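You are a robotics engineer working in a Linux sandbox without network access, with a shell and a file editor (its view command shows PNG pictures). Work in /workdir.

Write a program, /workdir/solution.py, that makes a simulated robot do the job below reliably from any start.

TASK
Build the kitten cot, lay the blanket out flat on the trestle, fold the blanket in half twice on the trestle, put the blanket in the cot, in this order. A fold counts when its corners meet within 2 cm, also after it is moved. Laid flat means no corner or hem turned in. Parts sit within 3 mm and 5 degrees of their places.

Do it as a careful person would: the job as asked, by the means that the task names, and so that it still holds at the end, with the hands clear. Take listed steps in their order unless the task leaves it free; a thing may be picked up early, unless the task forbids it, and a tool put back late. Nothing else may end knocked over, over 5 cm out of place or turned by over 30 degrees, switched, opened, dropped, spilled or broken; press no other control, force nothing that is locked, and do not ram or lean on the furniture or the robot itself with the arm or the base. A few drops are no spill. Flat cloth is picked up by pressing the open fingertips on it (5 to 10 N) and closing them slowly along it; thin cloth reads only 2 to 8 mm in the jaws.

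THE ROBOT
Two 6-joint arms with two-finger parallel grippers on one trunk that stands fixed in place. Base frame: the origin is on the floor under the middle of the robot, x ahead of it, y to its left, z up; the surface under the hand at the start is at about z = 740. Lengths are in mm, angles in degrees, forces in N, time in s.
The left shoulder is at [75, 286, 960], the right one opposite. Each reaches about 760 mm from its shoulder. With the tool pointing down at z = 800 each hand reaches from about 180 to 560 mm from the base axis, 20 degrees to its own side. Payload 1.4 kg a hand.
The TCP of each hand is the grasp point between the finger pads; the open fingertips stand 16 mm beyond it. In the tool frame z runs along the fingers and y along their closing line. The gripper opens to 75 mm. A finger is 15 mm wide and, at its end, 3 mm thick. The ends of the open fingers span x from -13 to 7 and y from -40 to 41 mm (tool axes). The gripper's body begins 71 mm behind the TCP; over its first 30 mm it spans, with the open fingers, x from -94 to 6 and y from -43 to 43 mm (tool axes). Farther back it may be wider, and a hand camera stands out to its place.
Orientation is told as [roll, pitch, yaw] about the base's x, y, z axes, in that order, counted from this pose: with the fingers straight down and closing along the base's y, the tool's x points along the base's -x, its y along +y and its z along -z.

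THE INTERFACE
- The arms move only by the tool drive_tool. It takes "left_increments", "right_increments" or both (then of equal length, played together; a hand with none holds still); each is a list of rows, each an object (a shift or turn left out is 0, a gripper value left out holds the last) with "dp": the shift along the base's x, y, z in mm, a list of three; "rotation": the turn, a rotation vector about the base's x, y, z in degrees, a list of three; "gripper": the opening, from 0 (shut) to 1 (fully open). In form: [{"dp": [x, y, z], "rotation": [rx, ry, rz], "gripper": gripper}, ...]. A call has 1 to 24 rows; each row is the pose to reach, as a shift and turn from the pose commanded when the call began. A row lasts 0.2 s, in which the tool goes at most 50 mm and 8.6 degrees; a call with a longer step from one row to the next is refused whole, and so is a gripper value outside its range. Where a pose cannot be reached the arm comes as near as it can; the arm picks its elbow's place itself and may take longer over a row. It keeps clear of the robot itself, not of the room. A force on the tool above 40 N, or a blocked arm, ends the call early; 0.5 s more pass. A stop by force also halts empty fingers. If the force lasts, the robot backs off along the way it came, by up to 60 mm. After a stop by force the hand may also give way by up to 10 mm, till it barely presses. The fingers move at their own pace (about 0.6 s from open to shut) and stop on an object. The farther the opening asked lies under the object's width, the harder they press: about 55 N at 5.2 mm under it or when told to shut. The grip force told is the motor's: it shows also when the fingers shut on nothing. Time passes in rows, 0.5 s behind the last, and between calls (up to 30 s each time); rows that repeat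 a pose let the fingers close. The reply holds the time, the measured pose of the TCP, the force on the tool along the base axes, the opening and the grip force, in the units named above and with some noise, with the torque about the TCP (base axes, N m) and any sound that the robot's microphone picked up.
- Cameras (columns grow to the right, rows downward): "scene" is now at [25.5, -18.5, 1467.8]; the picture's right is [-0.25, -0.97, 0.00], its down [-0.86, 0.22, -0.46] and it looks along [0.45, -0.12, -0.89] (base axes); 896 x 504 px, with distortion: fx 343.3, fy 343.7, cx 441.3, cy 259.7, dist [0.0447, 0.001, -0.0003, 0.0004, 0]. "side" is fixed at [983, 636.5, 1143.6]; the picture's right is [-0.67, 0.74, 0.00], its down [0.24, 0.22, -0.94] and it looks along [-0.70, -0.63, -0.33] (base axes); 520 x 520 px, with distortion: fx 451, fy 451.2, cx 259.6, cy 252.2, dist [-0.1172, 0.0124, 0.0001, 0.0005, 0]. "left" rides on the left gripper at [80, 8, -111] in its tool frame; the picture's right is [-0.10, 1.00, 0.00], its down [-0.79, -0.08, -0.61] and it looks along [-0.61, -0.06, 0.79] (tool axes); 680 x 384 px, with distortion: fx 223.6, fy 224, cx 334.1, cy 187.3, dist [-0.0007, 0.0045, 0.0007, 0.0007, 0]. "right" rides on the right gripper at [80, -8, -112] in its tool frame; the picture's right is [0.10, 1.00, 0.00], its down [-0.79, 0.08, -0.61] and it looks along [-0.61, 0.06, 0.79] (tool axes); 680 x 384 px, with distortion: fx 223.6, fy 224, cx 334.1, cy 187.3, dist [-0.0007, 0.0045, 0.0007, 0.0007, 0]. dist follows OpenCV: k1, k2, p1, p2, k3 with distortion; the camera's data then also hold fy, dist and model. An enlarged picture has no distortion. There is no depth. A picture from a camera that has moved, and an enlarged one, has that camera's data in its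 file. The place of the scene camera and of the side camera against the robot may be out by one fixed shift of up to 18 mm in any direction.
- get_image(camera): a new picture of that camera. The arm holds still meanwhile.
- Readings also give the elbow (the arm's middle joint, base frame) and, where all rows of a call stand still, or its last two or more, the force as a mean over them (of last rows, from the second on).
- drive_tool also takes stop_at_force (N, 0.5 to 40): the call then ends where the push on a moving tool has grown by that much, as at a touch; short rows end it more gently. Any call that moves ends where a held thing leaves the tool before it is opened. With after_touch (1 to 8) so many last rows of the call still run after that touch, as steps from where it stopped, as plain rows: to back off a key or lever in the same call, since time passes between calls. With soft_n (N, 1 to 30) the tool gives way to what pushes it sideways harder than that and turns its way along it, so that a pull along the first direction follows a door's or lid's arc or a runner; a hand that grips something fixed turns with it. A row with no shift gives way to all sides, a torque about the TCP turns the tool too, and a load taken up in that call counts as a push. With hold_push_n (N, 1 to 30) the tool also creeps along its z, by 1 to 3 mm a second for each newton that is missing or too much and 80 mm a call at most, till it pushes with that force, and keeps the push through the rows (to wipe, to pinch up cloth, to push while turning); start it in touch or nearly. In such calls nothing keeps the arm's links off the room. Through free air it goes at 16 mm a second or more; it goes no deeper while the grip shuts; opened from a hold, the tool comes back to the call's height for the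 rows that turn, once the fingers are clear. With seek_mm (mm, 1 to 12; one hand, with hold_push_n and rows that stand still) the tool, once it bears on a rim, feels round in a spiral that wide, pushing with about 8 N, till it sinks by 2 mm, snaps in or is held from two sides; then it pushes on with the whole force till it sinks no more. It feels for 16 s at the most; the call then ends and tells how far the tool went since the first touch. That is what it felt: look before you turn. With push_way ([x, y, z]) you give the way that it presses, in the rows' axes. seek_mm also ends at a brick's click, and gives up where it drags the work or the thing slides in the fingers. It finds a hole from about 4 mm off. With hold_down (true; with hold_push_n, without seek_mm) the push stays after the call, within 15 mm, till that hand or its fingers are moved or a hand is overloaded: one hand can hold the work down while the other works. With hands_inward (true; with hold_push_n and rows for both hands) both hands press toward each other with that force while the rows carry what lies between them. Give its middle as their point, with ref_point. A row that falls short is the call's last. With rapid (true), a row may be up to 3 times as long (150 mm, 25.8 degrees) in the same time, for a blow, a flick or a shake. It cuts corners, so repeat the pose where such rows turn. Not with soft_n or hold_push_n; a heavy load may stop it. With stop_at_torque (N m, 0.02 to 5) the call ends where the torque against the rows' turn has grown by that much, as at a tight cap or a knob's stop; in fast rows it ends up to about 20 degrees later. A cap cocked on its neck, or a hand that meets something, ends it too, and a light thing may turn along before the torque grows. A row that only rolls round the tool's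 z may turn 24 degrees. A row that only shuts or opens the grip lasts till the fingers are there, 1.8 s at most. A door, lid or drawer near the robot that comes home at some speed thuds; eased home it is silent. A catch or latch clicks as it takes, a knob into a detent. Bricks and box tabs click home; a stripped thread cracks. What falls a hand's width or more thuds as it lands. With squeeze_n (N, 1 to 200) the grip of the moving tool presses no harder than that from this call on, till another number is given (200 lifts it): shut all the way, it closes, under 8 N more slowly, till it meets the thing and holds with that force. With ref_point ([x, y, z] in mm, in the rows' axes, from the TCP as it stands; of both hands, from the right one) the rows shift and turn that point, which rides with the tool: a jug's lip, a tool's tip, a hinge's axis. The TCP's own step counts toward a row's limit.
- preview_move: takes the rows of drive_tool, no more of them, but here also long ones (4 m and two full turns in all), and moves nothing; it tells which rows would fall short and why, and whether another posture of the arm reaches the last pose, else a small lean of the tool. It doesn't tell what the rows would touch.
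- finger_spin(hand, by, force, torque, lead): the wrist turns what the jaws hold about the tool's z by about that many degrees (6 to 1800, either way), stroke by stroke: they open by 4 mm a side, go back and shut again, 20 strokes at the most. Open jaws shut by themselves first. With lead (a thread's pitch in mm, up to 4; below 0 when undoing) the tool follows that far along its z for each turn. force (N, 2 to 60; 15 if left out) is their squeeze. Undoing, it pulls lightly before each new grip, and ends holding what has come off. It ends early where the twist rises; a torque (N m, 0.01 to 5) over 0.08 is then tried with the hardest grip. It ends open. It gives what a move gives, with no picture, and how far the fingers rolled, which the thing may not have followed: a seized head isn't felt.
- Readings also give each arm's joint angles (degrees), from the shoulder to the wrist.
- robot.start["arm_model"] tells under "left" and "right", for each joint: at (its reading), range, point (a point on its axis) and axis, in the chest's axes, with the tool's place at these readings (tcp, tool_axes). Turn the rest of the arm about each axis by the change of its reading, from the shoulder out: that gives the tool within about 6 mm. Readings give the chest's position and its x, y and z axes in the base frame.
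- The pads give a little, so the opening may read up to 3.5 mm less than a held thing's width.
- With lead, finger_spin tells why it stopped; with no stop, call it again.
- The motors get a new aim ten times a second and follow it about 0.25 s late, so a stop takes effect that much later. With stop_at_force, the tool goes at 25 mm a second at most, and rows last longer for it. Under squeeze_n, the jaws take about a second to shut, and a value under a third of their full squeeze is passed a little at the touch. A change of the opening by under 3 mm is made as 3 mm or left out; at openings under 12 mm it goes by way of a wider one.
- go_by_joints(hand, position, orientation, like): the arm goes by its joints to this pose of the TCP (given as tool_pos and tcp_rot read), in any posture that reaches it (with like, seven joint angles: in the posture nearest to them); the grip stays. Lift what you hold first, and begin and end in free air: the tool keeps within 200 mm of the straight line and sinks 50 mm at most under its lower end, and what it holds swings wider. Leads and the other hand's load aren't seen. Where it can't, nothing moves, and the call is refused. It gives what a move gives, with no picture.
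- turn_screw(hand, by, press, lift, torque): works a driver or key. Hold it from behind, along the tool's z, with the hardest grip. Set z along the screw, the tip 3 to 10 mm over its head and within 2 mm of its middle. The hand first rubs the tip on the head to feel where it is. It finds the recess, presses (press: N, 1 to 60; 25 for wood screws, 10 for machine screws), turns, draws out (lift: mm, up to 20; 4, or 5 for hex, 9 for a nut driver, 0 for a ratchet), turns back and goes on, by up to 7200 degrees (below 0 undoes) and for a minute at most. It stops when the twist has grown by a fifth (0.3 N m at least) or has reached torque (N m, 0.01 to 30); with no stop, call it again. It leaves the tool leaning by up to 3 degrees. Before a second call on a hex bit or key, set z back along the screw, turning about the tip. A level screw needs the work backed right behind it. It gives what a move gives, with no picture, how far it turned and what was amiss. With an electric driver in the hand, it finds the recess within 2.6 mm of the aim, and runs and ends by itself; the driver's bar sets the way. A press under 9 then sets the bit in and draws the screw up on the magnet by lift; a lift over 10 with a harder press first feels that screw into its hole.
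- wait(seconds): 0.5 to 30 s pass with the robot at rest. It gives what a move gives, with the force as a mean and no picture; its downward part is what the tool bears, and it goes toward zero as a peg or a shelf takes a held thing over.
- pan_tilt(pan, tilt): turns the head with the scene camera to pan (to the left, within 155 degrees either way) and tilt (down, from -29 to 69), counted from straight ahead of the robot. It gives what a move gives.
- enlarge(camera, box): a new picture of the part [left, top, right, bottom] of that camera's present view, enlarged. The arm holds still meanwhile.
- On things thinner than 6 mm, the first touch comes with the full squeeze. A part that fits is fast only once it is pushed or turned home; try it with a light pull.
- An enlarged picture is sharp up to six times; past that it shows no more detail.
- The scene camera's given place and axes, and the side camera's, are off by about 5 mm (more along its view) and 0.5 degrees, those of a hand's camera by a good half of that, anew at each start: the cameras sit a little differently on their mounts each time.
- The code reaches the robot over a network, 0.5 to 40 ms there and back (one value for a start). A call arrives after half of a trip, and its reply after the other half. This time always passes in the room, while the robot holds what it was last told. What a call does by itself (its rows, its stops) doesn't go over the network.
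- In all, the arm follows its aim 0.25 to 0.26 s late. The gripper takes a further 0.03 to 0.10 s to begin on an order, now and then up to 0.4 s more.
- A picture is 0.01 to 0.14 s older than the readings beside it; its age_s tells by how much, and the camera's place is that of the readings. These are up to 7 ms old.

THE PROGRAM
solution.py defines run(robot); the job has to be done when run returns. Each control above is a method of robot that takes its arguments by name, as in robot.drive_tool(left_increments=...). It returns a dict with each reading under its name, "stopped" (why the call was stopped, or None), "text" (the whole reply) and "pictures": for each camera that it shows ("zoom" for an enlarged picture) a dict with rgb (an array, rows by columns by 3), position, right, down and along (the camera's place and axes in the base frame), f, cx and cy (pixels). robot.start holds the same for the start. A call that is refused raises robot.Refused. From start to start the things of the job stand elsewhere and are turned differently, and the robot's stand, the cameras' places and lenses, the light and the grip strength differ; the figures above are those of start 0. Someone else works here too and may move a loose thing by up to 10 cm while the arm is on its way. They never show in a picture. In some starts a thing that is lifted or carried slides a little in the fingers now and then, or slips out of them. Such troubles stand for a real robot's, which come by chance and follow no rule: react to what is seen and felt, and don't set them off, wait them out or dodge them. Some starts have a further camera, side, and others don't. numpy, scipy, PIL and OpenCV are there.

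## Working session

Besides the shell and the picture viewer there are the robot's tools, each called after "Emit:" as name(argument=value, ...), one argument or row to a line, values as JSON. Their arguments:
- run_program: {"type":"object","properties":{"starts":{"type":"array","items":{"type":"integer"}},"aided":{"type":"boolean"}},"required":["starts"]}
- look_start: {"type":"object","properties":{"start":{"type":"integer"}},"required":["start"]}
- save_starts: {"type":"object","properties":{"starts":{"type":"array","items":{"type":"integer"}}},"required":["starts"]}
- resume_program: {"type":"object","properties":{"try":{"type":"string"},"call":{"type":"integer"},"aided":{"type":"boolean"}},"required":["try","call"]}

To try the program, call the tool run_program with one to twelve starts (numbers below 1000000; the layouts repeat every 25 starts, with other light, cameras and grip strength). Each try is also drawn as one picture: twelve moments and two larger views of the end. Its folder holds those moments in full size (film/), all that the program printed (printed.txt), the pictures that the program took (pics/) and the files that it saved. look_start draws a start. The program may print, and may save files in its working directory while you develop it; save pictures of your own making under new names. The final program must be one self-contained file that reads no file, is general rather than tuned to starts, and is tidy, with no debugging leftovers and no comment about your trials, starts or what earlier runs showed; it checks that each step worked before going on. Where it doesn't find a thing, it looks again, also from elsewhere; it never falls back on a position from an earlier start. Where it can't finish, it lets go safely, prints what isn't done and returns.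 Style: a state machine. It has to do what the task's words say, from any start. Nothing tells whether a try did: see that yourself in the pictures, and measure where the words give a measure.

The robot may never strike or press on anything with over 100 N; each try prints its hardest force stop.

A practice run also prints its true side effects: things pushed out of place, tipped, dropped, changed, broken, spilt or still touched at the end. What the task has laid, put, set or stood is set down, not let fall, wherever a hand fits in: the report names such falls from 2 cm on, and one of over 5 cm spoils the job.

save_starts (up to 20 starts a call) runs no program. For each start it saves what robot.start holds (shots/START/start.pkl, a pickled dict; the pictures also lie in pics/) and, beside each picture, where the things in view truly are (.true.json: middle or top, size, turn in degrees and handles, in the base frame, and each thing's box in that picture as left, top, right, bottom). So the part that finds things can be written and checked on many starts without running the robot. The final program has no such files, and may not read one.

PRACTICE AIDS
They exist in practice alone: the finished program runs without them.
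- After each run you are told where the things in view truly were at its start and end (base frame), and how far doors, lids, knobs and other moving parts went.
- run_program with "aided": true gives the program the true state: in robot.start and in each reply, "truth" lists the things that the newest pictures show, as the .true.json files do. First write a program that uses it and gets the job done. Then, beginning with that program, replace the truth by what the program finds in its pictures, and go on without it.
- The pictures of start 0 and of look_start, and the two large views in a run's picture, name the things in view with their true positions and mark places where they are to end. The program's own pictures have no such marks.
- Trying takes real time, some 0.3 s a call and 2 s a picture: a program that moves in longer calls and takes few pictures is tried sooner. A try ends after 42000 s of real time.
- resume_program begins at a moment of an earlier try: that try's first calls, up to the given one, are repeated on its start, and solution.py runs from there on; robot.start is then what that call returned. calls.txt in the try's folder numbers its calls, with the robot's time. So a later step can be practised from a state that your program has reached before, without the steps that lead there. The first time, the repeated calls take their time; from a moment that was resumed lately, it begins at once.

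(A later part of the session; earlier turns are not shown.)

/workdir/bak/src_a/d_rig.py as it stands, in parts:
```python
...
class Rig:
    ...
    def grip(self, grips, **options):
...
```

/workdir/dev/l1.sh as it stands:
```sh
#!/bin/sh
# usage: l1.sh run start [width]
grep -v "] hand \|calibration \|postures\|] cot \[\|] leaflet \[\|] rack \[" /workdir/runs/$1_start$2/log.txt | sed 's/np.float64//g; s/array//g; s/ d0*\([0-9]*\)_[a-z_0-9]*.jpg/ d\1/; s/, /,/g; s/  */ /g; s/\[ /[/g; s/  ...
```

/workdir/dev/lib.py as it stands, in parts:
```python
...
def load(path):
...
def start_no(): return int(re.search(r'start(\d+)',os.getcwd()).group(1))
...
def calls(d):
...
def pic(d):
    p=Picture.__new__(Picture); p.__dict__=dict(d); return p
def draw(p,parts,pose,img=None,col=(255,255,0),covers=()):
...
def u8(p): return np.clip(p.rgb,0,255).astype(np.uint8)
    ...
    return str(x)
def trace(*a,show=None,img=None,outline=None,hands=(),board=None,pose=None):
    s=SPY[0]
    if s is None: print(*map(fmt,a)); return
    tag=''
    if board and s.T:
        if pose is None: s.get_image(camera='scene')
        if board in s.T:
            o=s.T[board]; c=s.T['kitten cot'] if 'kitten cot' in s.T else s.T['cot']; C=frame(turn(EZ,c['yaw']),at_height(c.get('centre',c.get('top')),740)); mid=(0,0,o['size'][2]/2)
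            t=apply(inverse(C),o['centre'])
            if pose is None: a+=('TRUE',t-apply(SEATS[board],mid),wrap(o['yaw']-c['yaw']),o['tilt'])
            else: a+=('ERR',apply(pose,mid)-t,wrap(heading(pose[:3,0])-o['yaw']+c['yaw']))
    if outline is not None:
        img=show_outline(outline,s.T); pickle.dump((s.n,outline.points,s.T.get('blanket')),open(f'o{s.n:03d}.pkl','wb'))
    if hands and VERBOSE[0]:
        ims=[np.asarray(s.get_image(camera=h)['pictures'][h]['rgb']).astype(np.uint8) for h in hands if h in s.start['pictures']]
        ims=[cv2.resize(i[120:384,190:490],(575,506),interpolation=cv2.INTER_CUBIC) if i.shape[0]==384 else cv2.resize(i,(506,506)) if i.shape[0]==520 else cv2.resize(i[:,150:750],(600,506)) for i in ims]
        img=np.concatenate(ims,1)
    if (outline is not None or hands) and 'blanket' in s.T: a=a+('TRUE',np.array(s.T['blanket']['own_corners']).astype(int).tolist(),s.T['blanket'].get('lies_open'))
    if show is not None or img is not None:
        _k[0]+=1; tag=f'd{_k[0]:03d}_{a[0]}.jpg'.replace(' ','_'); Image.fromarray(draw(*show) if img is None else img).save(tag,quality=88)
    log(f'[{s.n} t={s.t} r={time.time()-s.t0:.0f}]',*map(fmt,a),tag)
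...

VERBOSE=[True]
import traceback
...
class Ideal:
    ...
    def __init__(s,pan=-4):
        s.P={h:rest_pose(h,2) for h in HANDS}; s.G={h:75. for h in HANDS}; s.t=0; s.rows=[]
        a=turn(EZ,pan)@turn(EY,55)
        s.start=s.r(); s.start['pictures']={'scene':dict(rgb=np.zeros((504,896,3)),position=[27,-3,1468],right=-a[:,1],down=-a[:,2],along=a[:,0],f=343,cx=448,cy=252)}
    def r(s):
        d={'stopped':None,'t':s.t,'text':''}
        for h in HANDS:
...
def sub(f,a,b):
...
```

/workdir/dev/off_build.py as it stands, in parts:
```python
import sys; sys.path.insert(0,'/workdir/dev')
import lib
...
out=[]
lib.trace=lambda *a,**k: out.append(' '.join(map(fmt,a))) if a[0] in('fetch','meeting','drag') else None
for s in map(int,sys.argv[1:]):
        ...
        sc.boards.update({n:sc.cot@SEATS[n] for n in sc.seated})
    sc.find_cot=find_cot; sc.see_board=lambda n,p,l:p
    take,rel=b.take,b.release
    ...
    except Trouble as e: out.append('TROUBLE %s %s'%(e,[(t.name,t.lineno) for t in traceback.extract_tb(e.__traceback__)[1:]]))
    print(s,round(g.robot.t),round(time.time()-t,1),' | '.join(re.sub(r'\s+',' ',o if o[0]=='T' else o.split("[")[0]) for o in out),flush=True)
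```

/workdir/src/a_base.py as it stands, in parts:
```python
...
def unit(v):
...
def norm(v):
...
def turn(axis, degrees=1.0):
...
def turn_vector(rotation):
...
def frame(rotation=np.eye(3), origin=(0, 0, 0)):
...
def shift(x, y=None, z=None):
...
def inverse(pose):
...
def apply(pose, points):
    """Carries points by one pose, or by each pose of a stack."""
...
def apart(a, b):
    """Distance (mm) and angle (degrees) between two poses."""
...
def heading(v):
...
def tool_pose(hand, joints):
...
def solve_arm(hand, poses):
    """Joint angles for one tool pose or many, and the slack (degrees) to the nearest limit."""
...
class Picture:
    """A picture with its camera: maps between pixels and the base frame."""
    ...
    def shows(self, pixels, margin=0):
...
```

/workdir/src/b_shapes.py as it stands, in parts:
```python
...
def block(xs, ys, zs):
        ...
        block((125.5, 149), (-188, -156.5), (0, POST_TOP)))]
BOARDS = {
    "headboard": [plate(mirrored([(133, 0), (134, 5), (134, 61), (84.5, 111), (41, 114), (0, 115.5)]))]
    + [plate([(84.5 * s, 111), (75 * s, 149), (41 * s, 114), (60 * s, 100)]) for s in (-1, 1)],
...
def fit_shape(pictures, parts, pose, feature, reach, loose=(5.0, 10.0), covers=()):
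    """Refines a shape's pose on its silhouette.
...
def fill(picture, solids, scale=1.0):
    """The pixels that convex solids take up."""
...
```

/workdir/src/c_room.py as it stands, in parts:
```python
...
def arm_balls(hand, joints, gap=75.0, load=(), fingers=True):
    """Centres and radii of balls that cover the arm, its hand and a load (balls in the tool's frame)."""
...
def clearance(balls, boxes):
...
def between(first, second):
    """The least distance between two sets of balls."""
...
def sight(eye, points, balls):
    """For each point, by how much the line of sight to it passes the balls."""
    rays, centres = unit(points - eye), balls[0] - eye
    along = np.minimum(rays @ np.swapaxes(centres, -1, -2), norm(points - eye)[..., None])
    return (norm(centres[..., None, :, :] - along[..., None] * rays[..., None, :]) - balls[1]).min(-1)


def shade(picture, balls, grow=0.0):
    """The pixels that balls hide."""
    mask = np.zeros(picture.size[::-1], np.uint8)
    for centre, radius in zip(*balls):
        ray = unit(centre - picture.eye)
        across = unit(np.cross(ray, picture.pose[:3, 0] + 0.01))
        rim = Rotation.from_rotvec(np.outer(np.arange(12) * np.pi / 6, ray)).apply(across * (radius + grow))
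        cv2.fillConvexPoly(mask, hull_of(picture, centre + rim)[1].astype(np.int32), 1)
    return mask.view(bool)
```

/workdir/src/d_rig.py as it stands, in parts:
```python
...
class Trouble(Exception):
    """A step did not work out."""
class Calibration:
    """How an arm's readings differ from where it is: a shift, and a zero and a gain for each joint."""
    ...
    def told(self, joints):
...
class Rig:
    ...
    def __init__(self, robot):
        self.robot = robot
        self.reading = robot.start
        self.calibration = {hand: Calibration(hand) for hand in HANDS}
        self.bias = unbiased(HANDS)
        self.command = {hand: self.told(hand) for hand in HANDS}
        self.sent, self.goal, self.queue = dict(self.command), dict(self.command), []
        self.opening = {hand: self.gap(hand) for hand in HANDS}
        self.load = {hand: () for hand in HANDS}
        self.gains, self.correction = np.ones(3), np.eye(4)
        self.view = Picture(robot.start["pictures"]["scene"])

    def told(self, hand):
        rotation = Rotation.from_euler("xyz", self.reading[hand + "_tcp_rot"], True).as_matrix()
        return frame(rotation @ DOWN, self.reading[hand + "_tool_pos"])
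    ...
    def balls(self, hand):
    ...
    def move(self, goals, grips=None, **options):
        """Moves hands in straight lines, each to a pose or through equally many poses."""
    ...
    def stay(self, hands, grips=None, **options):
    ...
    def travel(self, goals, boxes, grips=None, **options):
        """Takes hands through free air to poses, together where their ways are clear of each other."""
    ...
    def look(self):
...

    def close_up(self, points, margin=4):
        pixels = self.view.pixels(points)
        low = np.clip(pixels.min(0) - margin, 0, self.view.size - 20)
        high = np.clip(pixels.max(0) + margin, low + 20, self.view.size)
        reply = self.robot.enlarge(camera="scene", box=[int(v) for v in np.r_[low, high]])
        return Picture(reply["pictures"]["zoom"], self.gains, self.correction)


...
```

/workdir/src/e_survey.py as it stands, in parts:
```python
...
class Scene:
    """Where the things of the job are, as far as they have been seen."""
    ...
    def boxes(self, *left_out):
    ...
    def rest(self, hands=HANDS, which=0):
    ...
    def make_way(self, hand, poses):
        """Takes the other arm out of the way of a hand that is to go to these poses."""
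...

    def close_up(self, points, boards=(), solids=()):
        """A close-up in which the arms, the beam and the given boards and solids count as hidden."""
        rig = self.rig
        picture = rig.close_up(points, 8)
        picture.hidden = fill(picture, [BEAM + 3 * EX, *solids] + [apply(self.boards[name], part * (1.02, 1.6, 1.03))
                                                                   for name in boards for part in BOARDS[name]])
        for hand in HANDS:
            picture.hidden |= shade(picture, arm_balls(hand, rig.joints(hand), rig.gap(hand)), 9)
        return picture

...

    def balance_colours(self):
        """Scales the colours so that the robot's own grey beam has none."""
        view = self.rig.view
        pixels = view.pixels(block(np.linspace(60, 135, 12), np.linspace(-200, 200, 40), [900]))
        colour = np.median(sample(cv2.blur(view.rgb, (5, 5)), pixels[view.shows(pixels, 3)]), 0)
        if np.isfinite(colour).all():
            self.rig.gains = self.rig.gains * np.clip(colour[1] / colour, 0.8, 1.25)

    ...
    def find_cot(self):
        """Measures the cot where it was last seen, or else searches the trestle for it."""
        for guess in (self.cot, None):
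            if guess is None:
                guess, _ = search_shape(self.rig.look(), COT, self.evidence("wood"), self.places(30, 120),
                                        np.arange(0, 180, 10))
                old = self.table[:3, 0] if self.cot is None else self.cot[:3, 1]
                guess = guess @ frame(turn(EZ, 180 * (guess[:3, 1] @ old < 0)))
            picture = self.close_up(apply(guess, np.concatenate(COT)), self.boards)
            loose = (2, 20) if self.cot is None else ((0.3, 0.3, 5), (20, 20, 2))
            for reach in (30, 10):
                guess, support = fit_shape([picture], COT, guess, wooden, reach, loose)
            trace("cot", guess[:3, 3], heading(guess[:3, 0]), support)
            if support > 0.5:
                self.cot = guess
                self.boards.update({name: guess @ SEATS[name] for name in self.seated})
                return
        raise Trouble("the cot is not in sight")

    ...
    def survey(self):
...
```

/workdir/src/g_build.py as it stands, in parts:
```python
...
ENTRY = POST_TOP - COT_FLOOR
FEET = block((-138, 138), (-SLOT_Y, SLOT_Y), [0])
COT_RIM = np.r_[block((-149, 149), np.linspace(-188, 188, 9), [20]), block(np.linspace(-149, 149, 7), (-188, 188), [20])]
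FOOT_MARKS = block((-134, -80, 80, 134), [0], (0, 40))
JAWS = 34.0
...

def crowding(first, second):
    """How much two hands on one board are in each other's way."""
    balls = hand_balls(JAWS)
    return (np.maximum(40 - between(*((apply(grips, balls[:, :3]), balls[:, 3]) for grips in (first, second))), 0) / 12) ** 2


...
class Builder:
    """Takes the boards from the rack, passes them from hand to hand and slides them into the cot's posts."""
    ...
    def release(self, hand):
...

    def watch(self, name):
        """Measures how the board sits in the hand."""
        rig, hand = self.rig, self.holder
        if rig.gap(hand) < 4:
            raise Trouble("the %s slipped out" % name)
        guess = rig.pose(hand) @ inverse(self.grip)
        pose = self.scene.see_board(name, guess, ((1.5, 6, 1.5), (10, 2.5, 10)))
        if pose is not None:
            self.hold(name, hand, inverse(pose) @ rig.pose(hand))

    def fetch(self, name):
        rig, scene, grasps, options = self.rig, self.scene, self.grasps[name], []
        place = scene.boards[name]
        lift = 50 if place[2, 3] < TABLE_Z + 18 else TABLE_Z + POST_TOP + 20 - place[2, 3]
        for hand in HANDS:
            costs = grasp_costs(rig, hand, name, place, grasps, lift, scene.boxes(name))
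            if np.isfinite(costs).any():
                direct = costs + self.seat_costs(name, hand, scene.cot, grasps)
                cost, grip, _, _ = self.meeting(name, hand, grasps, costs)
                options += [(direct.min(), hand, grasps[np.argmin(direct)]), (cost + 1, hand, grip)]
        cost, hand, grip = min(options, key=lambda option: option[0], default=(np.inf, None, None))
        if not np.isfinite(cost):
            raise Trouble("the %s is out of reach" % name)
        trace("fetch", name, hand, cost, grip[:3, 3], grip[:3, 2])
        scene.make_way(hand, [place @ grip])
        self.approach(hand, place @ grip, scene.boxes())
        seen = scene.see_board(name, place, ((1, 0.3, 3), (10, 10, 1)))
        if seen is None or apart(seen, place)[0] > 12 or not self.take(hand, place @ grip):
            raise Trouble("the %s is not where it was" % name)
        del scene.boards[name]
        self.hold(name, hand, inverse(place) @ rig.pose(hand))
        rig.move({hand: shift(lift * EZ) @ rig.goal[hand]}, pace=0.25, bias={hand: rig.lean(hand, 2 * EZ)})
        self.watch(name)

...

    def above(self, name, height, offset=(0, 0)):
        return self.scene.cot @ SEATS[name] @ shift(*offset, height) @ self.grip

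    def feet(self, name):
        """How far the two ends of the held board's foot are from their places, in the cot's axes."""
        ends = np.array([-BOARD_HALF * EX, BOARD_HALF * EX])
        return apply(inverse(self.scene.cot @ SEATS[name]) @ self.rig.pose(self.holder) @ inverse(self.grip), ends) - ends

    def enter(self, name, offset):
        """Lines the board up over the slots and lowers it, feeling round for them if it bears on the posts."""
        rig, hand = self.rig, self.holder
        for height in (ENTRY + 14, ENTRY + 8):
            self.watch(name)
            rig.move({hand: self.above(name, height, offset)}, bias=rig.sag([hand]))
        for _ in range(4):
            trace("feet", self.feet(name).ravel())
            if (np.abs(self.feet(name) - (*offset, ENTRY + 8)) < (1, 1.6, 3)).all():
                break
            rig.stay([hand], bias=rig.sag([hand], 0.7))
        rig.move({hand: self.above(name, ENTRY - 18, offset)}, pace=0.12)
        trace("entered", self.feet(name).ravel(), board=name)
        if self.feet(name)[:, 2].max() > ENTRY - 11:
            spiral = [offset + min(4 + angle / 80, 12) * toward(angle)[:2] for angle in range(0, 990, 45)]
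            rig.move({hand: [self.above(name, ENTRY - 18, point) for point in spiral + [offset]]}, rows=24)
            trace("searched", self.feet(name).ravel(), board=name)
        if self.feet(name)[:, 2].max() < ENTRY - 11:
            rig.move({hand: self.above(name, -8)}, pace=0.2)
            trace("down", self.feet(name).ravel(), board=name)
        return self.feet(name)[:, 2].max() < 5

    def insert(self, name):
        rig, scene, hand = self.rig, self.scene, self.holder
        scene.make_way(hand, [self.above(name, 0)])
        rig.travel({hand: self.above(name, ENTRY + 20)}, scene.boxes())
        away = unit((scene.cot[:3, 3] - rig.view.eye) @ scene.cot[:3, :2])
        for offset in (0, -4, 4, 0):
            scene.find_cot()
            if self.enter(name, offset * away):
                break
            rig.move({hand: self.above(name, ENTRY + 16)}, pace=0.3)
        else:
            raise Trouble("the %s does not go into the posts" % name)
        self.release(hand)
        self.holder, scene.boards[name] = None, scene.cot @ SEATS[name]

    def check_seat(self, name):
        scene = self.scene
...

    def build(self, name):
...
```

View /tmp/m.png

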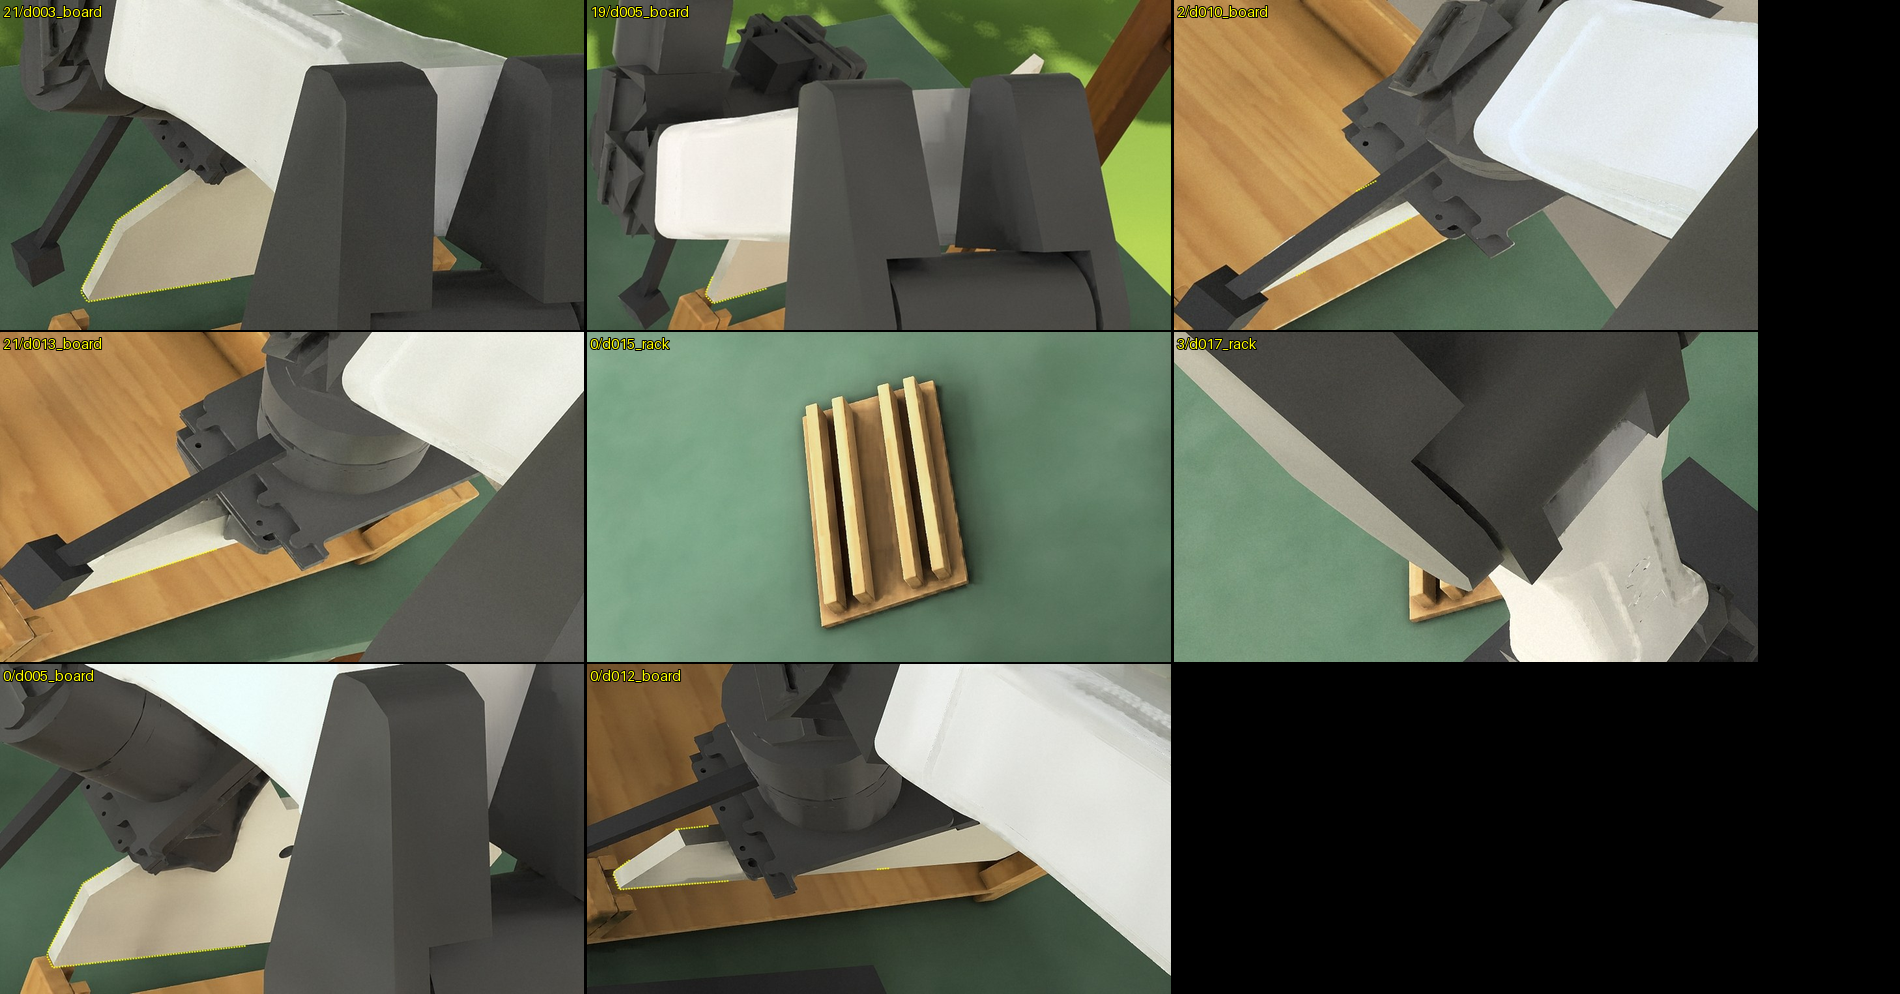

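```bash
cd /workdir && for s in 5 7 13 24; do echo == $s; sh dev/l1.sh 014 $s 130 | grep -v "feet\|reach\|drag" | sed 's/^[0-9]* //; s/board headboard/H/; s/board footboard/F/' | head -32; done
```

```text
== 5
91s took right 11.90 [0.6 -1.3 2.1] 
97s fetch headboard right 1.70 [-60. -0. 94.] [1. 0. -0.3] 
111s H 0.98 [-0.3 1.8 0.3] [-1.5 0.1 -1.3] ERR [-0.2 2.9 -0.7] -0.12 d1
114s took right 8.60 [-0.1 -0.9 1.3] 
116s H 0.99 [-5.2 -0.7 2.7] [-0.7 0.3 -0.2] ERR [2.2 -0.2 4.2] 0.01 d2
122s H 0.95 [6.4 -0.7 -0.4] [-0.1 -0.7 -0.] ERR [3.4 4. -5.5] -0.76 d3
123s H 0.95 [1.7 -0.3 0.1] [0. 0.3 -0.] ERR [3.6 4.7 -5.4] -0.51 d4
127s entered [2.6 2.1 49.1 2.6 3.2 53.1] TRUE [-3.1 -1.5 56.5] 1.00 1 
132s searched [4.1 1.8 42.3 4. 1.7 50.4] TRUE [-2.2 -1.8 51.5] 1.00 2 
134s H 0.95 [-5.7 1. 2.1] [0.5 1.1 0.3] ERR [3.9 2.1 -4.1] -1.06 d5
134s H 0.94 [3.2 -1.2 -2.6] [-0.4 0.1 -0.1] ERR [3.9 3.7 -5.1] -1.24 d6
140s entered [-3.4 0.7 50.5 -3.4 1.7 51.5] TRUE [-9.7 -2.8 56.5] 1.00 1 
145s searched [0.2 0.5 40.8 0.1 -0.9 48.3] TRUE [-0.5 -2.5 48.5] 0.00 2 
147s H 0.96 [-5.1 0.1 -0.4] [0.1 1.2 0.3] ERR [2.4 2.5 -4.4] -0.14 d7
148s H 0.96 [-0.6 0.1 0.7] [0.1 -0. -0.] ERR [2.2 1.6 -3.2] -0.13 d8
152s entered [5.7 4.8 50.2 5.7 4.5 52.6] TRUE [2. 2. 56.5] 0.00 1 
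157s searched [9.8 0.6 42.3 9.7 0.1 52.] TRUE [5.9 -2.3 52.5] 0.00 2 
159s H 0.94 [2. -0.4 -0.6] [-0.1 -0.1 -0.4] ERR [3.1 2.3 -4.4] -0.86 d9
160s H 0.95 [2. -0.2 -0.5] [0.1 -0.1 -0.2] ERR [3.1 2.6 -4.9] -0.31 d10
165s entered [0.9 1.2 50.5 0.9 2.3 52.1] TRUE [-4. -0.3 57.5] 1.00 0 
170s searched [5.7 0.9 41.6 5.6 0.9 51.3] TRUE [-3. -0.6 51.5] 1.00 1 
EXC Trouble('the headboard does not go into the posts') [('run',6),('build',326),('insert',301)]
== 7
85s took right 11.80 [-1.2 -2.7 -0.6] 
92s fetch headboard left 3.53 [60. 0. 103.] [0. 0. -1.] 
99s H 0.98 [-0.9 -0.5 1.1] [0.1 0.2 0.2] ERR [1.2 -4.6 4.8] -0.09 d1
101s took left 8.70 [-1.8 0.2 -0.3] 
103s H 0.99 [-1.9 -2.7 1.2] [0.1 0.4 -0.] ERR [2.1 -4.9 5.2] -0.07 d2
103s meeting 1.98 [458.1 118.3 976.3] [0.9 0.5 0.2] [-0.5 0.5 0.8] [-75. -0. 103.] [1. 0. -0.3] 
108s H 0.99 [-0.1 1. 1.5] [0.1 -0. 0.] ERR [2.6 -4.1 4.9] 0.57 d3
114s H 1.00 [-0.7 -0.2 -0.8] [0.1 0.1 -0.] ERR [2.2 -3.9 4.6] -0.23 d4
117s took right 8.70 [-0.5 -0. 1.] 
128s H 0.93 [-12.8 1.1 -17.1] [1.2 6.6 -0.4] ERR [-0.3 -0.3 -1.8] 0.04 d5
129s H 0.94 [-2.1 0.1 -0.1] [0.1 0.2 -0.] ERR [3.1 -1.7 -0.7] -1.05 d6
135s entered [2.9 1.8 50.5 2.8 -0.3 53.3] TRUE [0.1 1.6 55.5] 1.00 1 
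141s searched [3.5 -1.8 45.2 3.5 -5. 50.7] TRUE [4.9 -0.6 52.5] 0.00 2 
143s H 0.93 [2.5 0.3 2.3] [0.2 -1. 0.2] ERR [0.3 -1.5 0.1] -0.47 d7
144s H 0.93 [3.3 -0.7 -1.6] [-0.2 0.2 -0.2] ERR [0.9 -0.2 -0.9] -0.44 d8
150s entered [-2.2 1.6 53. -2.2 1.5 56.6] TRUE [-5.9 1.6 58.5] 1.00 2 
155s searched [-2.1 5.2 51.9 -2.2 2.6 59.7] TRUE [-8.7 3.9 57.5] 0.00 3 
157s H 0.93 [-6. 0.3 0.] [0.1 1.3 -0.2] ERR [-0.4 -2. 0.6] -1.10 d9
158s H 0.95 [-1.5 -0.3 0.3] [-0.1 -0.1 0.4] ERR [-1. -2. 1.1] -0.43 d10
162s entered [5.3 4.8 54.9 5.3 4.3 56.7] TRUE [5.6 5.4 57.5] 1.00 2 
168s searched [7.4 0.7 48.7 7.2 -6.2 56.7] TRUE [6.9 -0.8 54.5] -1.00 2 
169s H 0.94 [0.8 0.1 -0.3] [0.1 0.4 -0.1] ERR [0.2 -1.7 0.2] -1.13 d11
170s H 0.95 [2.2 -0.6 -1.1] [-0.1 0.2 -0.1] ERR [1.4 -0.9 -0.1] -1.22 d12
175s entered [-0.1 4.1 54.9 -0.1 4. 55.5] TRUE [-2.6 4.2 57.5] 1.00 2 
180s searched [3. -1.9 50.2 2.9 -6.9 55.7] TRUE [4.7 -2.3 54.5] -1.00 2 
EXC Trouble('the headboard does not go into the posts') [('run',6),('build',326),('insert',301)]
== 13
79s took right 11.80 [-0.1 -1.6 1.6] 
85s fetch headboard left 3.80 [60. 0. 103.] [0. 0. -1.] 
91s H 0.96 [-0.9 -0.1 0.4] [0.1 0.2 0.1] ERR [1. -6. 0.7] 0.71 d1
93s took left 8.40 [-1.8 0.1 -0.7] 
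95s H 0.98 [-1.3 -1.4 1.7] [0.1 0.1 0.2] ERR [1.9 -6. 2.6] 0.81 d2
95s meeting 2.35 [428.5 167.4 940.7] [0.7 0.7 0.1] [-0.6 0.6 0.6] [-75. -0. 76.] [0.9 0. -0.5] 
101s H 0.98 [1.1 -0.1 -0.8] [0.2 -0.2 -0.4] ERR [2. -3.8 0.1] 0.56 d3
107s H 0.97 [-0.6 -0.2 -1.3] [-0. 0.2 -0.2] ERR [2.2 -2.7 -0.5] -0.03 d4
111s took right 8.70 [-2. -0.9 0.5] 
121s H 0.93 [-0.7 -1.9 -7.5] [-0.7 0.1 -0.3] ERR [5.2 5.4 -10.1] -0.32 d5
122s H 0.95 [-1.3 0. 0.1] [0.1 -0.2 0.1] ERR [4.6 5.4 -9.3] -0.06 d6
125s entered [-1. 2.7 47. -1. 2.2 46.5] TRUE [-4.9 -4.1 56.5] 0.00 2 
130s searched [3.1 3.1 46.4 3.1 2.7 52.] TRUE [-1.8 -4. 59.5] 0.00 3 
132s H 0.95 [-0.7 -0.4 0.8] [-0.1 0.5 0.2] ERR [4. 5.4 -8.2] 0.01 d7
133s H 0.95 [3.3 -0.4 -0.5] [-0. 0. -0.2] ERR [4.4 6.4 -9.6] 0.48 d8
136s entered [-4.1 -0.6 47.9 -4.1 0.2 46.9] TRUE [-8.6 -6.2 57.5] 0.00 2 
141s searched [-4.7 3.8 47.3 -4.7 5.5 50.3] TRUE [-13.6 -1.7 59.5] 1.00 3 
143s H 0.94 [-3.9 0.2 0.9] [0.1 0.2 0.3] ERR [4.1 5. -8.3] 0.45 d9
144s H 0.95 [-0.2 -0.2 0.3] [-0.1 0.1 0.] ERR [4. 5.9 -7.9] 0.03 d10
150s entered [3.9 4. 45.1 3.9 4.2 44.6] TRUE [0. -1.4 52.5] 0.00 2 
152s down [4.9 4.8 14.3 4.9 5. 19.2] TRUE [1. -1.7 24.5] 0.00 2 
154s H 0.95 [-2.1 -0.7 -2.7] [-0.2 1.5 -0.1] ERR [3.8 5.3 -7.9] -0.42 d11
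155s H 0.95 [2.2 -0.3 -0.3] [-0. 0.1 -0.1] ERR [4.2 6. -8.4] -0.17 d12
159s entered [-0.2 2.6 48.5 -0.2 3.7 48.8] TRUE [-4.9 -4.1 58.5] 0.00 2 
164s searched [3.4 1.8 46.3 3.3 2.1 53.7] TRUE [-3.7 -3.5 59.5] 0.00 3 
EXC Trouble('the headboard does not go into the posts') [('run',6),('build',326),('insert',301)]
== 24
89s took right 11.80 [-0.2 0. 0.8] 
93s fetch headboard left 4.01 [60. 0. 103.] [0. 0. -1.] 
99s H 0.98 [-0.6 -0.6 1.] [0.1 0.2 0.1] ERR [1.5 -5.5 4.3] -0.03 d1
102s took left 8.50 [-0.4 0.1 -0.6] 
104s H 0.99 [0.5 -2. 1.1] [0.2 0. 0.1] ERR [1.7 -6. 4.6] 0.83 d2
104s meeting 2.51 [426.6 178.9 1008.6] [0.7 0.6 0.3] [-0.6 0.4 0.7] [-75. -0. 85.] [0.9 0. -0.5] 
109s H 0.99 [3.1 -0.5 -5.4] [0.1 -3. -0.3] ERR [2.1 -4.9 3.5] 0.22 d3
121s H 0.99 [-0.2 -0.2 -0.3] [-0.1 -0. 0.1] ERR [2.7 -4.2 3.5] 0.47 d4
124s took right 8.50 [0.4 0.4 0.7] 
135s H 0.90 [-16.1 2.1 -7.2] [1.3 4.2 -0.5] ERR [-4.1 -8.1 7.2] -1.17 d5
136s H 0.87 [-0.3 -0. 1.2] [0. 0.2 0.3] ERR [0.2 -6.6 6.8] -1.59 d6
142s entered [8.1 1.9 54.5 7.9 -0.6 64.4] TRUE [0.1 4. 54.5] 2.00 1 
147s searched [9.5 -1.1 48.5 9.2 -3.9 60.9] TRUE [6. 0.9 50.5] 1.00 3 
149s H 0.86 [0.9 -0.2 1.5] [-0.1 -0.4 0.] ERR [-5.7 -6.3 6.7] -0.76 d7
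150s H 0.85 [-0.6 -0.3 -0.4] [-0.1 -0. 0.1] ERR [-5.4 -6.9 6.6] -0.65 d8
154s entered [2.5 -0.1 58.5 2.2 -0.4 70.8] TRUE [4.2 5. 56.5] 0.00 1 
159s searched [7.7 -2. 48.5 7.2 -5.4 65.] TRUE [8.1 1.8 51.5] 0.00 3 
161s H 0.86 [-1.7 0.6 1.1] [0.3 0.5 0.1] ERR [-5.6 -7.9 8.3] -0.60 d9
162s H 0.87 [-0.6 -0.1 0.4] [-0. -0. -0.] ERR [-5.4 -8.7 9.] -0.78 d10
166s entered [11.6 6. 50.6 11.2 3.6 63.1] TRUE [15.4 11.6 51.5] 0.00 3 
171s searched [10.9 3.5 45.3 10.7 2.1 55.3] TRUE [15.3 9.6 47.5] 0.00 5 
173s H 0.84 [7.8 -0.2 3.4] [-0.1 -3.2 0.2] ERR [-5.1 -7.5 7.4] -0.88 d11
174s H 0.85 [-1.2 -0.1 -0.2] [-0. -0.3 -0.1] ERR [-5.5 -8.9 8.3] -1.12 d12
177s entered [3.4 3.9 60.5 3.3 5.6 69.1] TRUE [5.4 9.9 57.5] 1.00 1 
183s searched [5.8 2.3 50. 5.6 1.5 60.3] TRUE [9.2 6.8 50.5] 1.00 3 
EXC Trouble('the headboard does not go into the posts') [('run',6),('build',326),('insert',301)]
```

```bash
cd /workdir && cp -r src bak/src_c && cat >> dev/lib.py <<'EOF'
def prepared(robot):
    """dev: survey, cached per start number"""
    g=Rig(robot); sc=Scene(g); f=f'/workdir/dev/cache/{start_no()}.pkl'
    if os.path.exists(f):
        d=pickle.load(open(f,'rb')); sc.__dict__.update(d['scene']); g.gains,g.correction=d['gains'],d['correction']
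        for h in HANDS: g.calibration[h]=Calibration(h,d['cal'][h]); g.goal[h]=g.pose(h)
        g.reading=robot.pan_tilt(pan=d['pan'],tilt=55); sc.rest(which=2); g.look()
    else:
        sc.survey(); pan=[c[2]['pan'] for c in calls('.') if c[1]=='pan_tilt'][-1]
        pickle.dump(dict(scene={k:v for k,v in sc.__dict__.items() if k!='rig'},gains=g.gains,correction=g.correction,cal={h:g.calibration[h].values for h in HANDS},pan=pan),open(f,'wb'))
    return g,sc
EOF
mkdir -p dev/cache
cat > /tmp/p.py <<'EOF'
import sys; sys.path.insert(0,'/workdir/dev')
from lib import *
sub('d','''        self.view = Picture(robot.start["pictures"]["scene"])
''','''        self.view = Picture(robot.start["pictures"]["scene"])
        self.hand_views = {hand: Picture(robot.start["pictures"][hand], correction=inverse(self.told(hand)))
                           for hand in HANDS}
''')
sub('d','''    def close_up(self, points, margin=4):
        pixels = self.view.pixels(points)
        low = np.clip(pixels.min(0) - margin, 0, self.view.size - 20)
        high = np.clip(pixels.max(0) + margin, low + 20, self.view.size)
        reply = self.robot.enlarge(camera="scene", box=[int(v) for v in np.r_[low, high]])
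        return Picture(reply["pictures"]["zoom"], self.gains, self.correction)
''','''    def close_up(self, points, margin=4, camera="scene"):
        view, gains, correction = self.view, self.gains, self.correction
        if camera in HANDS:
            view, gains, correction = self.hand_views[camera], 1.0, self.pose(camera) @ inverse(self.told(camera))
            points = apply(inverse(self.pose(camera)), points)
        pixels = view.pixels(points)
        low = np.clip(pixels.min(0) - margin, 0, view.size - 20)
        high = np.clip(pixels.max(0) + margin, low + 20, view.size)
        reply = self.robot.enlarge(camera=camera, box=[int(v) for v in np.r_[low, high]])
        return Picture(reply["pictures"]["zoom"], gains, correction)
''')
sub('c','''    for centre, radius in zip(*balls):
        ray''','''    ahead = (balls[0] - picture.eye) @ picture.pose[:3, 2] > balls[1] + grow + 10
    for centre, radius in zip(balls[0][ahead], balls[1][ahead]):
        ray''')
sub('c','''    rays, centres = unit(points - eye), balls[0] - eye
    along = np.minimum(rays @ np.swapaxes(centres, -1, -2), norm(points - eye)[..., None])
''','''    rays, centres = unit(points - eye), balls[0] - eye
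    along = np.clip(rays @ np.swapaxes(centres, -1, -2), 40, norm(points - eye)[..., None])
''')
s=open('/workdir/src/e_survey.py').read()
a=s.index('    def close_up(self, points, boards'); b=s.index('    def balance_colours')
s=s[:a]+'''    def close_up(self, points, boards=(), camera="scene"):
        """A close-up in which the arms, the beam and the given boards count as hidden."""
        rig = self.rig
        picture = rig.close_up(points, 8, camera)
        solids = [apply(self.boards[name], part * (1.02, 1.6, 1.03)) for name in boards for part in BOARDS[name]]
        picture.hidden = fill(picture, solids + ([] if camera in HANDS else [BEAM + 3 * EX]))
        for hand in HANDS:
            picture.hidden |= shade(picture, arm_balls(hand, rig.joints(hand), rig.gap(hand)), 3 if hand == camera else 9)
        return picture

    def view_from(self, hand, solids):
        """A close-up of the cot and of solids over it by a hand's camera, whose place is taken from the cot."""
        picture, seen = self.close_up(np.concatenate([apply(self.cot, COT_RIM), *solids]), self.boards, hand), self.cot
        for reach in (25, 8):
            seen, support = fit_shape([picture], COT, seen, wooden, reach, (1, 6), solids)
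        trace("view", support, (inverse(self.cot) @ seen)[:3, 3], turn_vector((inverse(self.cot) @ seen)[:3, :3]), show=(picture, COT, seen))
        picture.pose = self.cot @ inverse(seen) @ picture.pose
        return [picture] if support > 0.5 else []

    def see_board(self, name, pose, loose, lookout=None):
        """The pose of a board near a guess, or None; a second view may come from the lookout hand."""
        parts = [apply(pose, part) for part in BOARDS[name]]
        pictures = [self.close_up(np.concatenate(parts), set(self.boards) - {name})]
        if lookout:
            pictures += self.view_from(lookout, parts)
        solids = [apply(self.rack, RACK)] + ([] if self.leaflet is None else [apply(self.leaflet, LEAFLET[0])])
        pictures[0].hidden |= fill(pictures[0], solids)
        for picture in pictures:
            nearer = [solid for solid in (apply(self.cot, part) for part in COT_BOXES[1:])
                      if (apply(inverse(pose), solid)[:, 2].max() > 0)]
            picture.hidden |= fill(picture, nearer)
        guess = pose
        for reach in (20, 6):
            pose, support = fit_shape(pictures, BOARDS[name], pose, colourless, reach, loose)
        trace("board", name, support, (inverse(guess) @ pose)[:3, 3], turn_vector((inverse(guess) @ pose)[:3, :3]), board=name, pose=inverse(self.cot) @ pose, show=(pictures[-1], BOARDS[name], pose), keep=(pictures, name, guess, self.cot))
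        return pose if support > 0.55 else None

'''+s[b:]
s=s.replace("((0.3, 0.3, 5), (20, 20, 2))","((0.01, 0.01, 5), (20, 20, 0.05))")
open('/workdir/src/e_survey.py','w').write(s)
s=open('/workdir/src/g_build.py').read()
a=s.index('    def above(self'); b=s.index('    def check_seat')
s=s[:a]+'''    def feet(self, name):
        """How far the two ends of the held board's foot are from their places, in the cot's axes."""
        ends = np.array([-BOARD_HALF * EX, BOARD_HALF * EX])
        return apply(inverse(self.scene.cot @ SEATS[name]) @ self.rig.pose(self.holder) @ inverse(self.grip), ends) - ends

    def post_lookout(self, name):
        """Puts the free hand where its camera sees the foot of the held board and both posts."""
        rig, scene, hand = self.rig, self.scene, OTHER[self.holder]
        seat, view = scene.cot @ SEATS[name], rig.hand_views[hand]
        marks = apply(seat, FOOT_MARKS + ENTRY * EZ)
        joints = self.rng.uniform((-45, -10, 25, -70, -70, -100), (45, 85, 140, 75, 70, 100), (60000, 6))
        joints[:, 0] += heading(seat[:3, 3] - ARM_BASE[hand])
        tools = tool_pose(hand, joints)
        eyes = apply(tools, [view.eye])
        ways = unit(apply(inverse(seat), eyes[:, 0]) - ENTRY * EZ)
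        fits = (view.shows(view.pixels((marks - tools[:, None, :3, 3]) @ tools[:, :3, :3]), 70).all(1)
                & (ways[:, 2] > 0.15) & (ways[:, 2] < 0.75))
        joints, eyes, ways = joints[fits], eyes[fits], ways[fits]
        own = arm_balls(hand, joints)
        room, seen = clearance(own, scene.boxes()), sight(eyes, marks, own)
        for height in (0, ENTRY + 25):
            posture = solve_arm(self.holder, seat @ shift(height * EZ) @ self.grip)[0]
            room = np.minimum(room, between(own, arm_balls(self.holder, posture, JAWS, rig.load[self.holder])) - 25)
            seen = np.minimum(seen, sight(eyes, marks, arm_balls(self.holder, posture, 9)))
        costs = (norm(eyes[:, 0] - seat[:3, 3]) / 250 + (np.maximum(50 - room, 0) / 12) ** 2 + 8 * (seen < 6).mean(1)
                 + 12 * np.maximum(0.65 - np.abs(ways[:, 1]), 0) ** 2 + 10 * (ways[:, 2] - 0.38) ** 2)
        trace("lookout", costs.min(), apply(inverse(seat), eyes[np.argmin(costs), 0]), room[np.argmin(costs)], seen[np.argmin(costs)].min())
        rig.travel({hand: tool_pose(hand, joints[np.argmin(costs)])}, scene.boxes(), {hand: 75})

    def bring(self, name, poses, **options):
        """Moves the held board through poses that are given from its seat."""
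        self.rig.move({self.holder: self.scene.cot @ SEATS[name] @ poses @ self.grip}, **options)

    def line_up(self, name, pose):
        rig, hand = self.rig, self.holder
        self.bring(name, pose, pace=0.3)
        for tries in (1, 3):
            for _ in range(tries):
                off = self.feet(name) - pose[:3, 3]
                trace("feet", self.feet(name).ravel())
                if (np.abs(off[:, :2]) < 1.7).all() and abs(off[:, 2].mean()) < 3:
                    break
                rig.stay([hand], bias=rig.sag([hand], 0.7))
            if tries == 1:
                self.watch(name, OTHER[hand])
                self.bring(name, pose)

    def enter(self, name):
        """Sets first one end of the board into its slot, then the other; tells whether both are in."""
        for _ in range(9):
            self.watch(name, OTHER[self.holder])
            inside = self.feet(name)[:, 2] < ENTRY - 9
            trace("state", self.feet(name).ravel(), board=name)
            if (np.abs(self.feet(name)[inside, :2]) > (9, 4)).any():
                self.bring(name, tilted(1, 0, 20, 20), pace=0.3)
                self.scene.find_cot()
            elif inside.all():
                return True
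            elif inside.any():
                end = 1 if inside[1] else -1
                self.line_up(name, tilted(end, 2, -18, 8))
                self.bring(name, [tilted(end, 4, -20, -4), tilted(end, 3, -22, -28)], pace=0.08)
            else:
                end = 1 if self.grip[0, 3] > 20 else -1
                self.line_up(name, tilted(end, -4, 8, 38))
                self.bring(name, [tilted(end, -4, -12, 18), tilted(end, 0, -22, 10)], pace=0.12)
        return False

    def insert(self, name):
        rig, scene, hand = self.rig, self.scene, self.holder
        scene.make_way(hand, [scene.cot @ SEATS[name] @ self.grip])
        rig.travel({hand: scene.cot @ SEATS[name] @ tilted(1, 0, 35, 35) @ self.grip}, scene.boxes())
        scene.find_cot()
        rig.stay([hand], bias=rig.sag([hand]), more=True)
        self.post_lookout(name)
        if not self.enter(name):
            raise Trouble("the %s does not go into the posts" % name)
        for height in (20, 4, -2, -4, -4):
            self.bring(name, shift(height * EZ), pace=0.15, bias=rig.sag([hand], 0.5))
            trace("down", self.feet(name).ravel(), board=name)
            if self.feet(name)[:, 2].max() < 5:
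                break
        self.watch(name, OTHER[hand])
        trace("end", self.feet(name).ravel(), board=name)
        scene.rest([OTHER[hand]], 2)
        self.release(hand)
        self.holder, scene.boards[name] = None, scene.cot @ SEATS[name]

'''+s[b:]
s=s.replace('''def crowding(first''','''def tilted(end, push, low, high):
    """A board's pose from its seat: pushed toward one end, with that end and the other so high over the posts."""
    return frame(turn(EY, np.degrees(end * (high - low) / BOARD_HALF / 2)), (end * push, 0, ENTRY + (low + high) / 2))


def crowding(first''')
s=s.replace("def watch(self, name):","def watch(self, name, lookout=None):").replace("((1.5, 6, 1.5), (10, 2.5, 10)))","((0.5, 6, 0.5), (10, 1.5, 10)), lookout)")
s=s.replace("if seen is None or apart(seen, place)[0] > 12 or not","if (seen is not None and apart(seen, place)[0] > 12) or not")
r='COT_RIM = np.r_[block((-149, 149), np.linspace(-188, 188, 9), [20]), block(np.linspace(-149, 149, 7), (-188, 188), [20])]\n'
s=s.replace(r,'')
open('/workdir/src/g_build.py','w').write(s)
sub('b','BOARDS = {\n',r+'BOARDS = {\n')
s=open('/workdir/dev/lib.py').read()
s=s.replace("board=None,pose=None):","board=None,pose=None,keep=None):").replace("    tag=''\n","    tag=''\n    if keep is not None and KEEP[0]:\n        pk=lambda p: {**p.__dict__,'rgb':u8(p)}\n        pickle.dump(([pk(p) for p in keep[0]],*keep[1:],dict(s.T)),open(f'k{s.n:03d}.pkl','wb'))\n",1).replace("VERBOSE=[True]","VERBOSE=[True]; KEEP=[False]")
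s=s.replace("f=343,cx=448,cy=252)}","f=343,cx=448,cy=252)}\n        for h in HANDS:\n            R=s.P[h][:3,:3]; sd=SIDE[h]; s.start['pictures'][h]=dict(rgb=np.zeros((384,680,3)),position=apply(s.P[h],(80,8*sd,-111)),right=R@[-.1*sd,1,0],down=R@[-.79,-.08*sd,-.61],along=R@[-.61,-.06*sd,.79],f=224,cx=340,cy=192)")
s=s.replace("p.__dict__=dict(d); return p","p.__dict__=dict(d); p.rgb=p.rgb.astype(np.float32); return p")
open('/workdir/dev/lib.py','w').write(s)
EOF
python3 /tmp/p.py; sed -i "s/lambda n,p,l:p/lambda n,p,l,o=None:p/; s/'meeting','drag')/'meeting','drag','lookout')/; s/o if o\[0\]=='T'/o if o[0] in 'Tl'/" dev/off_build.py; (python3 dev/off_build.py 0 2 3 5 6 7 & python3 dev/off_build.py 8 13 18 19 21 24; wait)
```

```text
8 97 17.2 drag right 0.66  | fetch headboard left 2.57  | lookout 3.63 [ -58.9 -347.4 192.5] 48.19 -2.91 | fetch footboard left 2.71  | lookout 4.40 [ -52.5 -299.8 166.7] 55.87 -12.68
0 149 28.5 drag right 1.01  | fetch headboard left 3.94  | meeting 2.27  | lookout 4.12 [-336.4 -335.2 225.4] 51.40 -3.50 | drag right 0.60  | fetch footboard left 4.97  | meeting 2.97  | lookout 3.76 [-246.9 287.5 220. ] 54.91 -10.06
13 134 17.4 drag right 1.67  | fetch headboard left 4.01  | meeting 2.46  | lookout 3.36 [-388.3 -233.8 222.1] 53.27 -6.53 | fetch footboard left 5.38  | meeting 3.76  | lookout 4.45 [-375.9 205.6 166.8] 47.92 -15.25
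2 122 17.2 drag right 1.42  | fetch headboard left 3.47  | meeting 2.09  | lookout 3.81 [-439.7 -276.3 208. ] 44.15 -6.40 | fetch footboard right 3.72  | lookout 3.24 [-384.4 268.3 208. ] 50.93 -9.11
18 144 19.6 drag right 1.11  | fetch headboard left 6.15  | meeting 4.11  | lookout 5.80 [-420.6 -239.1 136.7] 58.68 -16.77 | fetch footboard left 3.80  | meeting 1.78  | lookout 5.82 [-304.2 242. 208. ] 50.93 -10.59
3 144 13.5 fetch headboard left 9.87  | meeting 8.39  | meeting 1.78  | lookout 3.61 [ -55.1 -344.1 168.3] 52.43 -3.23 | fetch footboard left 4.57  | meeting 2.49  | lookout 2.71 [-267.5 261. 177.2] 49.63 -3.58
19 144 13.2 fetch headboard left 4.47  | meeting 3.01  | lookout 4.71 [-473.7 -336.4 219.7] 54.63 -15.30 | fetch footboard left 5.53  | meeting 3.46  | lookout 4.95 [-465.2 234.3 249.8] 52.11 -19.57
5 128 17.8 drag right 1.26  | fetch headboard left 9.76  | meeting 8.34  | meeting 1.33  | lookout 2.86 [-190.8 -296.9 125.1] 52.16 -1.24 | fetch footboard left 3.73  | lookout 8.90 [320.9 -46.6 205.6] 45.94 -6.09
21 107 23.2 drag right 0.87  | fetch headboard right 0.68  | lookout 3.54 [-418.7 -240.1 215.5] 49.35 -2.93 | fetch footboard right 1.65  | lookout 3.32 [-344. 289.3 185. ] 44.03 -1.23
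6 160 20.4 drag right 0.66  | fetch headboard left 9.90  | meeting 8.69  | meeting 1.30  | lookout 3.51 [ -72.5 -320.4 171.8] 57.34 -2.99 | fetch footboard left 5.03  | meeting 2.74  | lookout 3.75 [-281.8 261. 185.8] 53.65 -13.21
24 138 21.5 fetch headboard left 4.75  | meeting 2.68  | lookout 3.32 [-400.8 -304.7 216.5] 49.40 -2.79 | drag right 0.53  | fetch footboard left 5.47  | meeting 3.64  | lookout 4.47 [-411.2 244.3 210.8] 61.27 -16.08
7 146 20.4 drag right 0.87  | fetch headboard left 3.49  | meeting 1.99  | lookout 3.63 [-441.4 -386.3 225.4] 67.49 3.04 | fetch footboard left 5.72  | meeting 3.55  | lookout 4.66 [-396.2 192.2 214.6] 54.30 -20.31
```

```bash
cd /workdir && cat > /tmp/p.py <<'EOF'
import sys; sys.path.insert(0,'/workdir/dev')
from lib import *
sub('g','''        fits = (view.shows(view.pixels((marks - tools[:, None, :3, 3]) @ tools[:, :3, :3]), 70).all(1)
                & (ways[:, 2] > 0.15) & (ways[:, 2] < 0.75))
        joints, eyes, ways = joints[fits], eyes[fits], ways[fits]
''','''        costs = (norm(eyes[:, 0] - seat[:3, 3]) / 250 + 12 * np.maximum(0.65 - np.abs(ways[:, 1]), 0) ** 2
                 + 10 * (ways[:, 2] - 0.38) ** 2 + 20 * (tools[:, 2, 3] < TABLE_Z + 90)
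                 + 20 * ~view.shows(view.pixels((marks - tools[:, None, :3, 3]) @ tools[:, :3, :3]), 70).all(1))
        fits = np.argsort(costs)[:800]
        joints, eyes, costs = joints[fits], eyes[fits], costs[fits]
''')
sub('g','''        costs = (norm(eyes[:, 0] - seat[:3, 3]) / 250 + (np.maximum(50 - room, 0) / 12) ** 2 + 8 * (seen < 6).mean(1)
                 + 12 * np.maximum(0.65 - np.abs(ways[:, 1]), 0) ** 2 + 10 * (ways[:, 2] - 0.38) ** 2)
''','''        costs += (np.maximum(50 - room, 0) / 12) ** 2 + 6 * (seen < 6).mean(1)
''')
EOF
python3 /tmp/p.py; (python3 dev/off_build.py 0 5 & python3 dev/off_build.py 8 19; wait)
cat > solution.py <<'EOF'
import sys; sys.path.insert(0,'/workdir/dev')
from lib import *
@guard
def run(robot):
    KEEP[0]=True
    g,sc=prepared(robot); b=Builder(g,sc)
    for n in BOARDS: b.build(n)
    sc.rest(which=2)
EOF
```

```text
8 97 16.5 drag right 0.66  | fetch headboard left 2.57  | lookout 3.13 [ -58.9 -347.4 192.5] 48.19 -2.91 | fetch footboard left 2.71  | lookout 3.65 [ -52.5 -299.8 166.7] 55.87 -12.68
0 149 26.1 drag right 1.01  | fetch headboard left 3.94  | meeting 2.27  | lookout 3.62 [-336.4 -335.2 225.4] 51.40 -3.50 | drag right 0.60  | fetch footboard left 4.97  | meeting 2.97  | lookout 3.26 [-246.9 287.5 220. ] 54.91 -10.06
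19 144 9.8 fetch headboard left 4.47  | meeting 3.01  | lookout 4.21 [-473.7 -336.4 219.7] 54.63 -15.30 | fetch footboard left 5.53  | meeting 3.46  | lookout 4.45 [-465.2 234.3 249.8] 52.11 -19.57
5 128 16.6 drag right 1.26  | fetch headboard left 9.76  | meeting 8.34  | meeting 1.33  | lookout 2.61 [-190.8 -296.9 125.1] 52.16 -1.24 | fetch footboard left 3.73  | lookout 7.90 [320.9 -46.6 205.6] 45.94 -6.09
```

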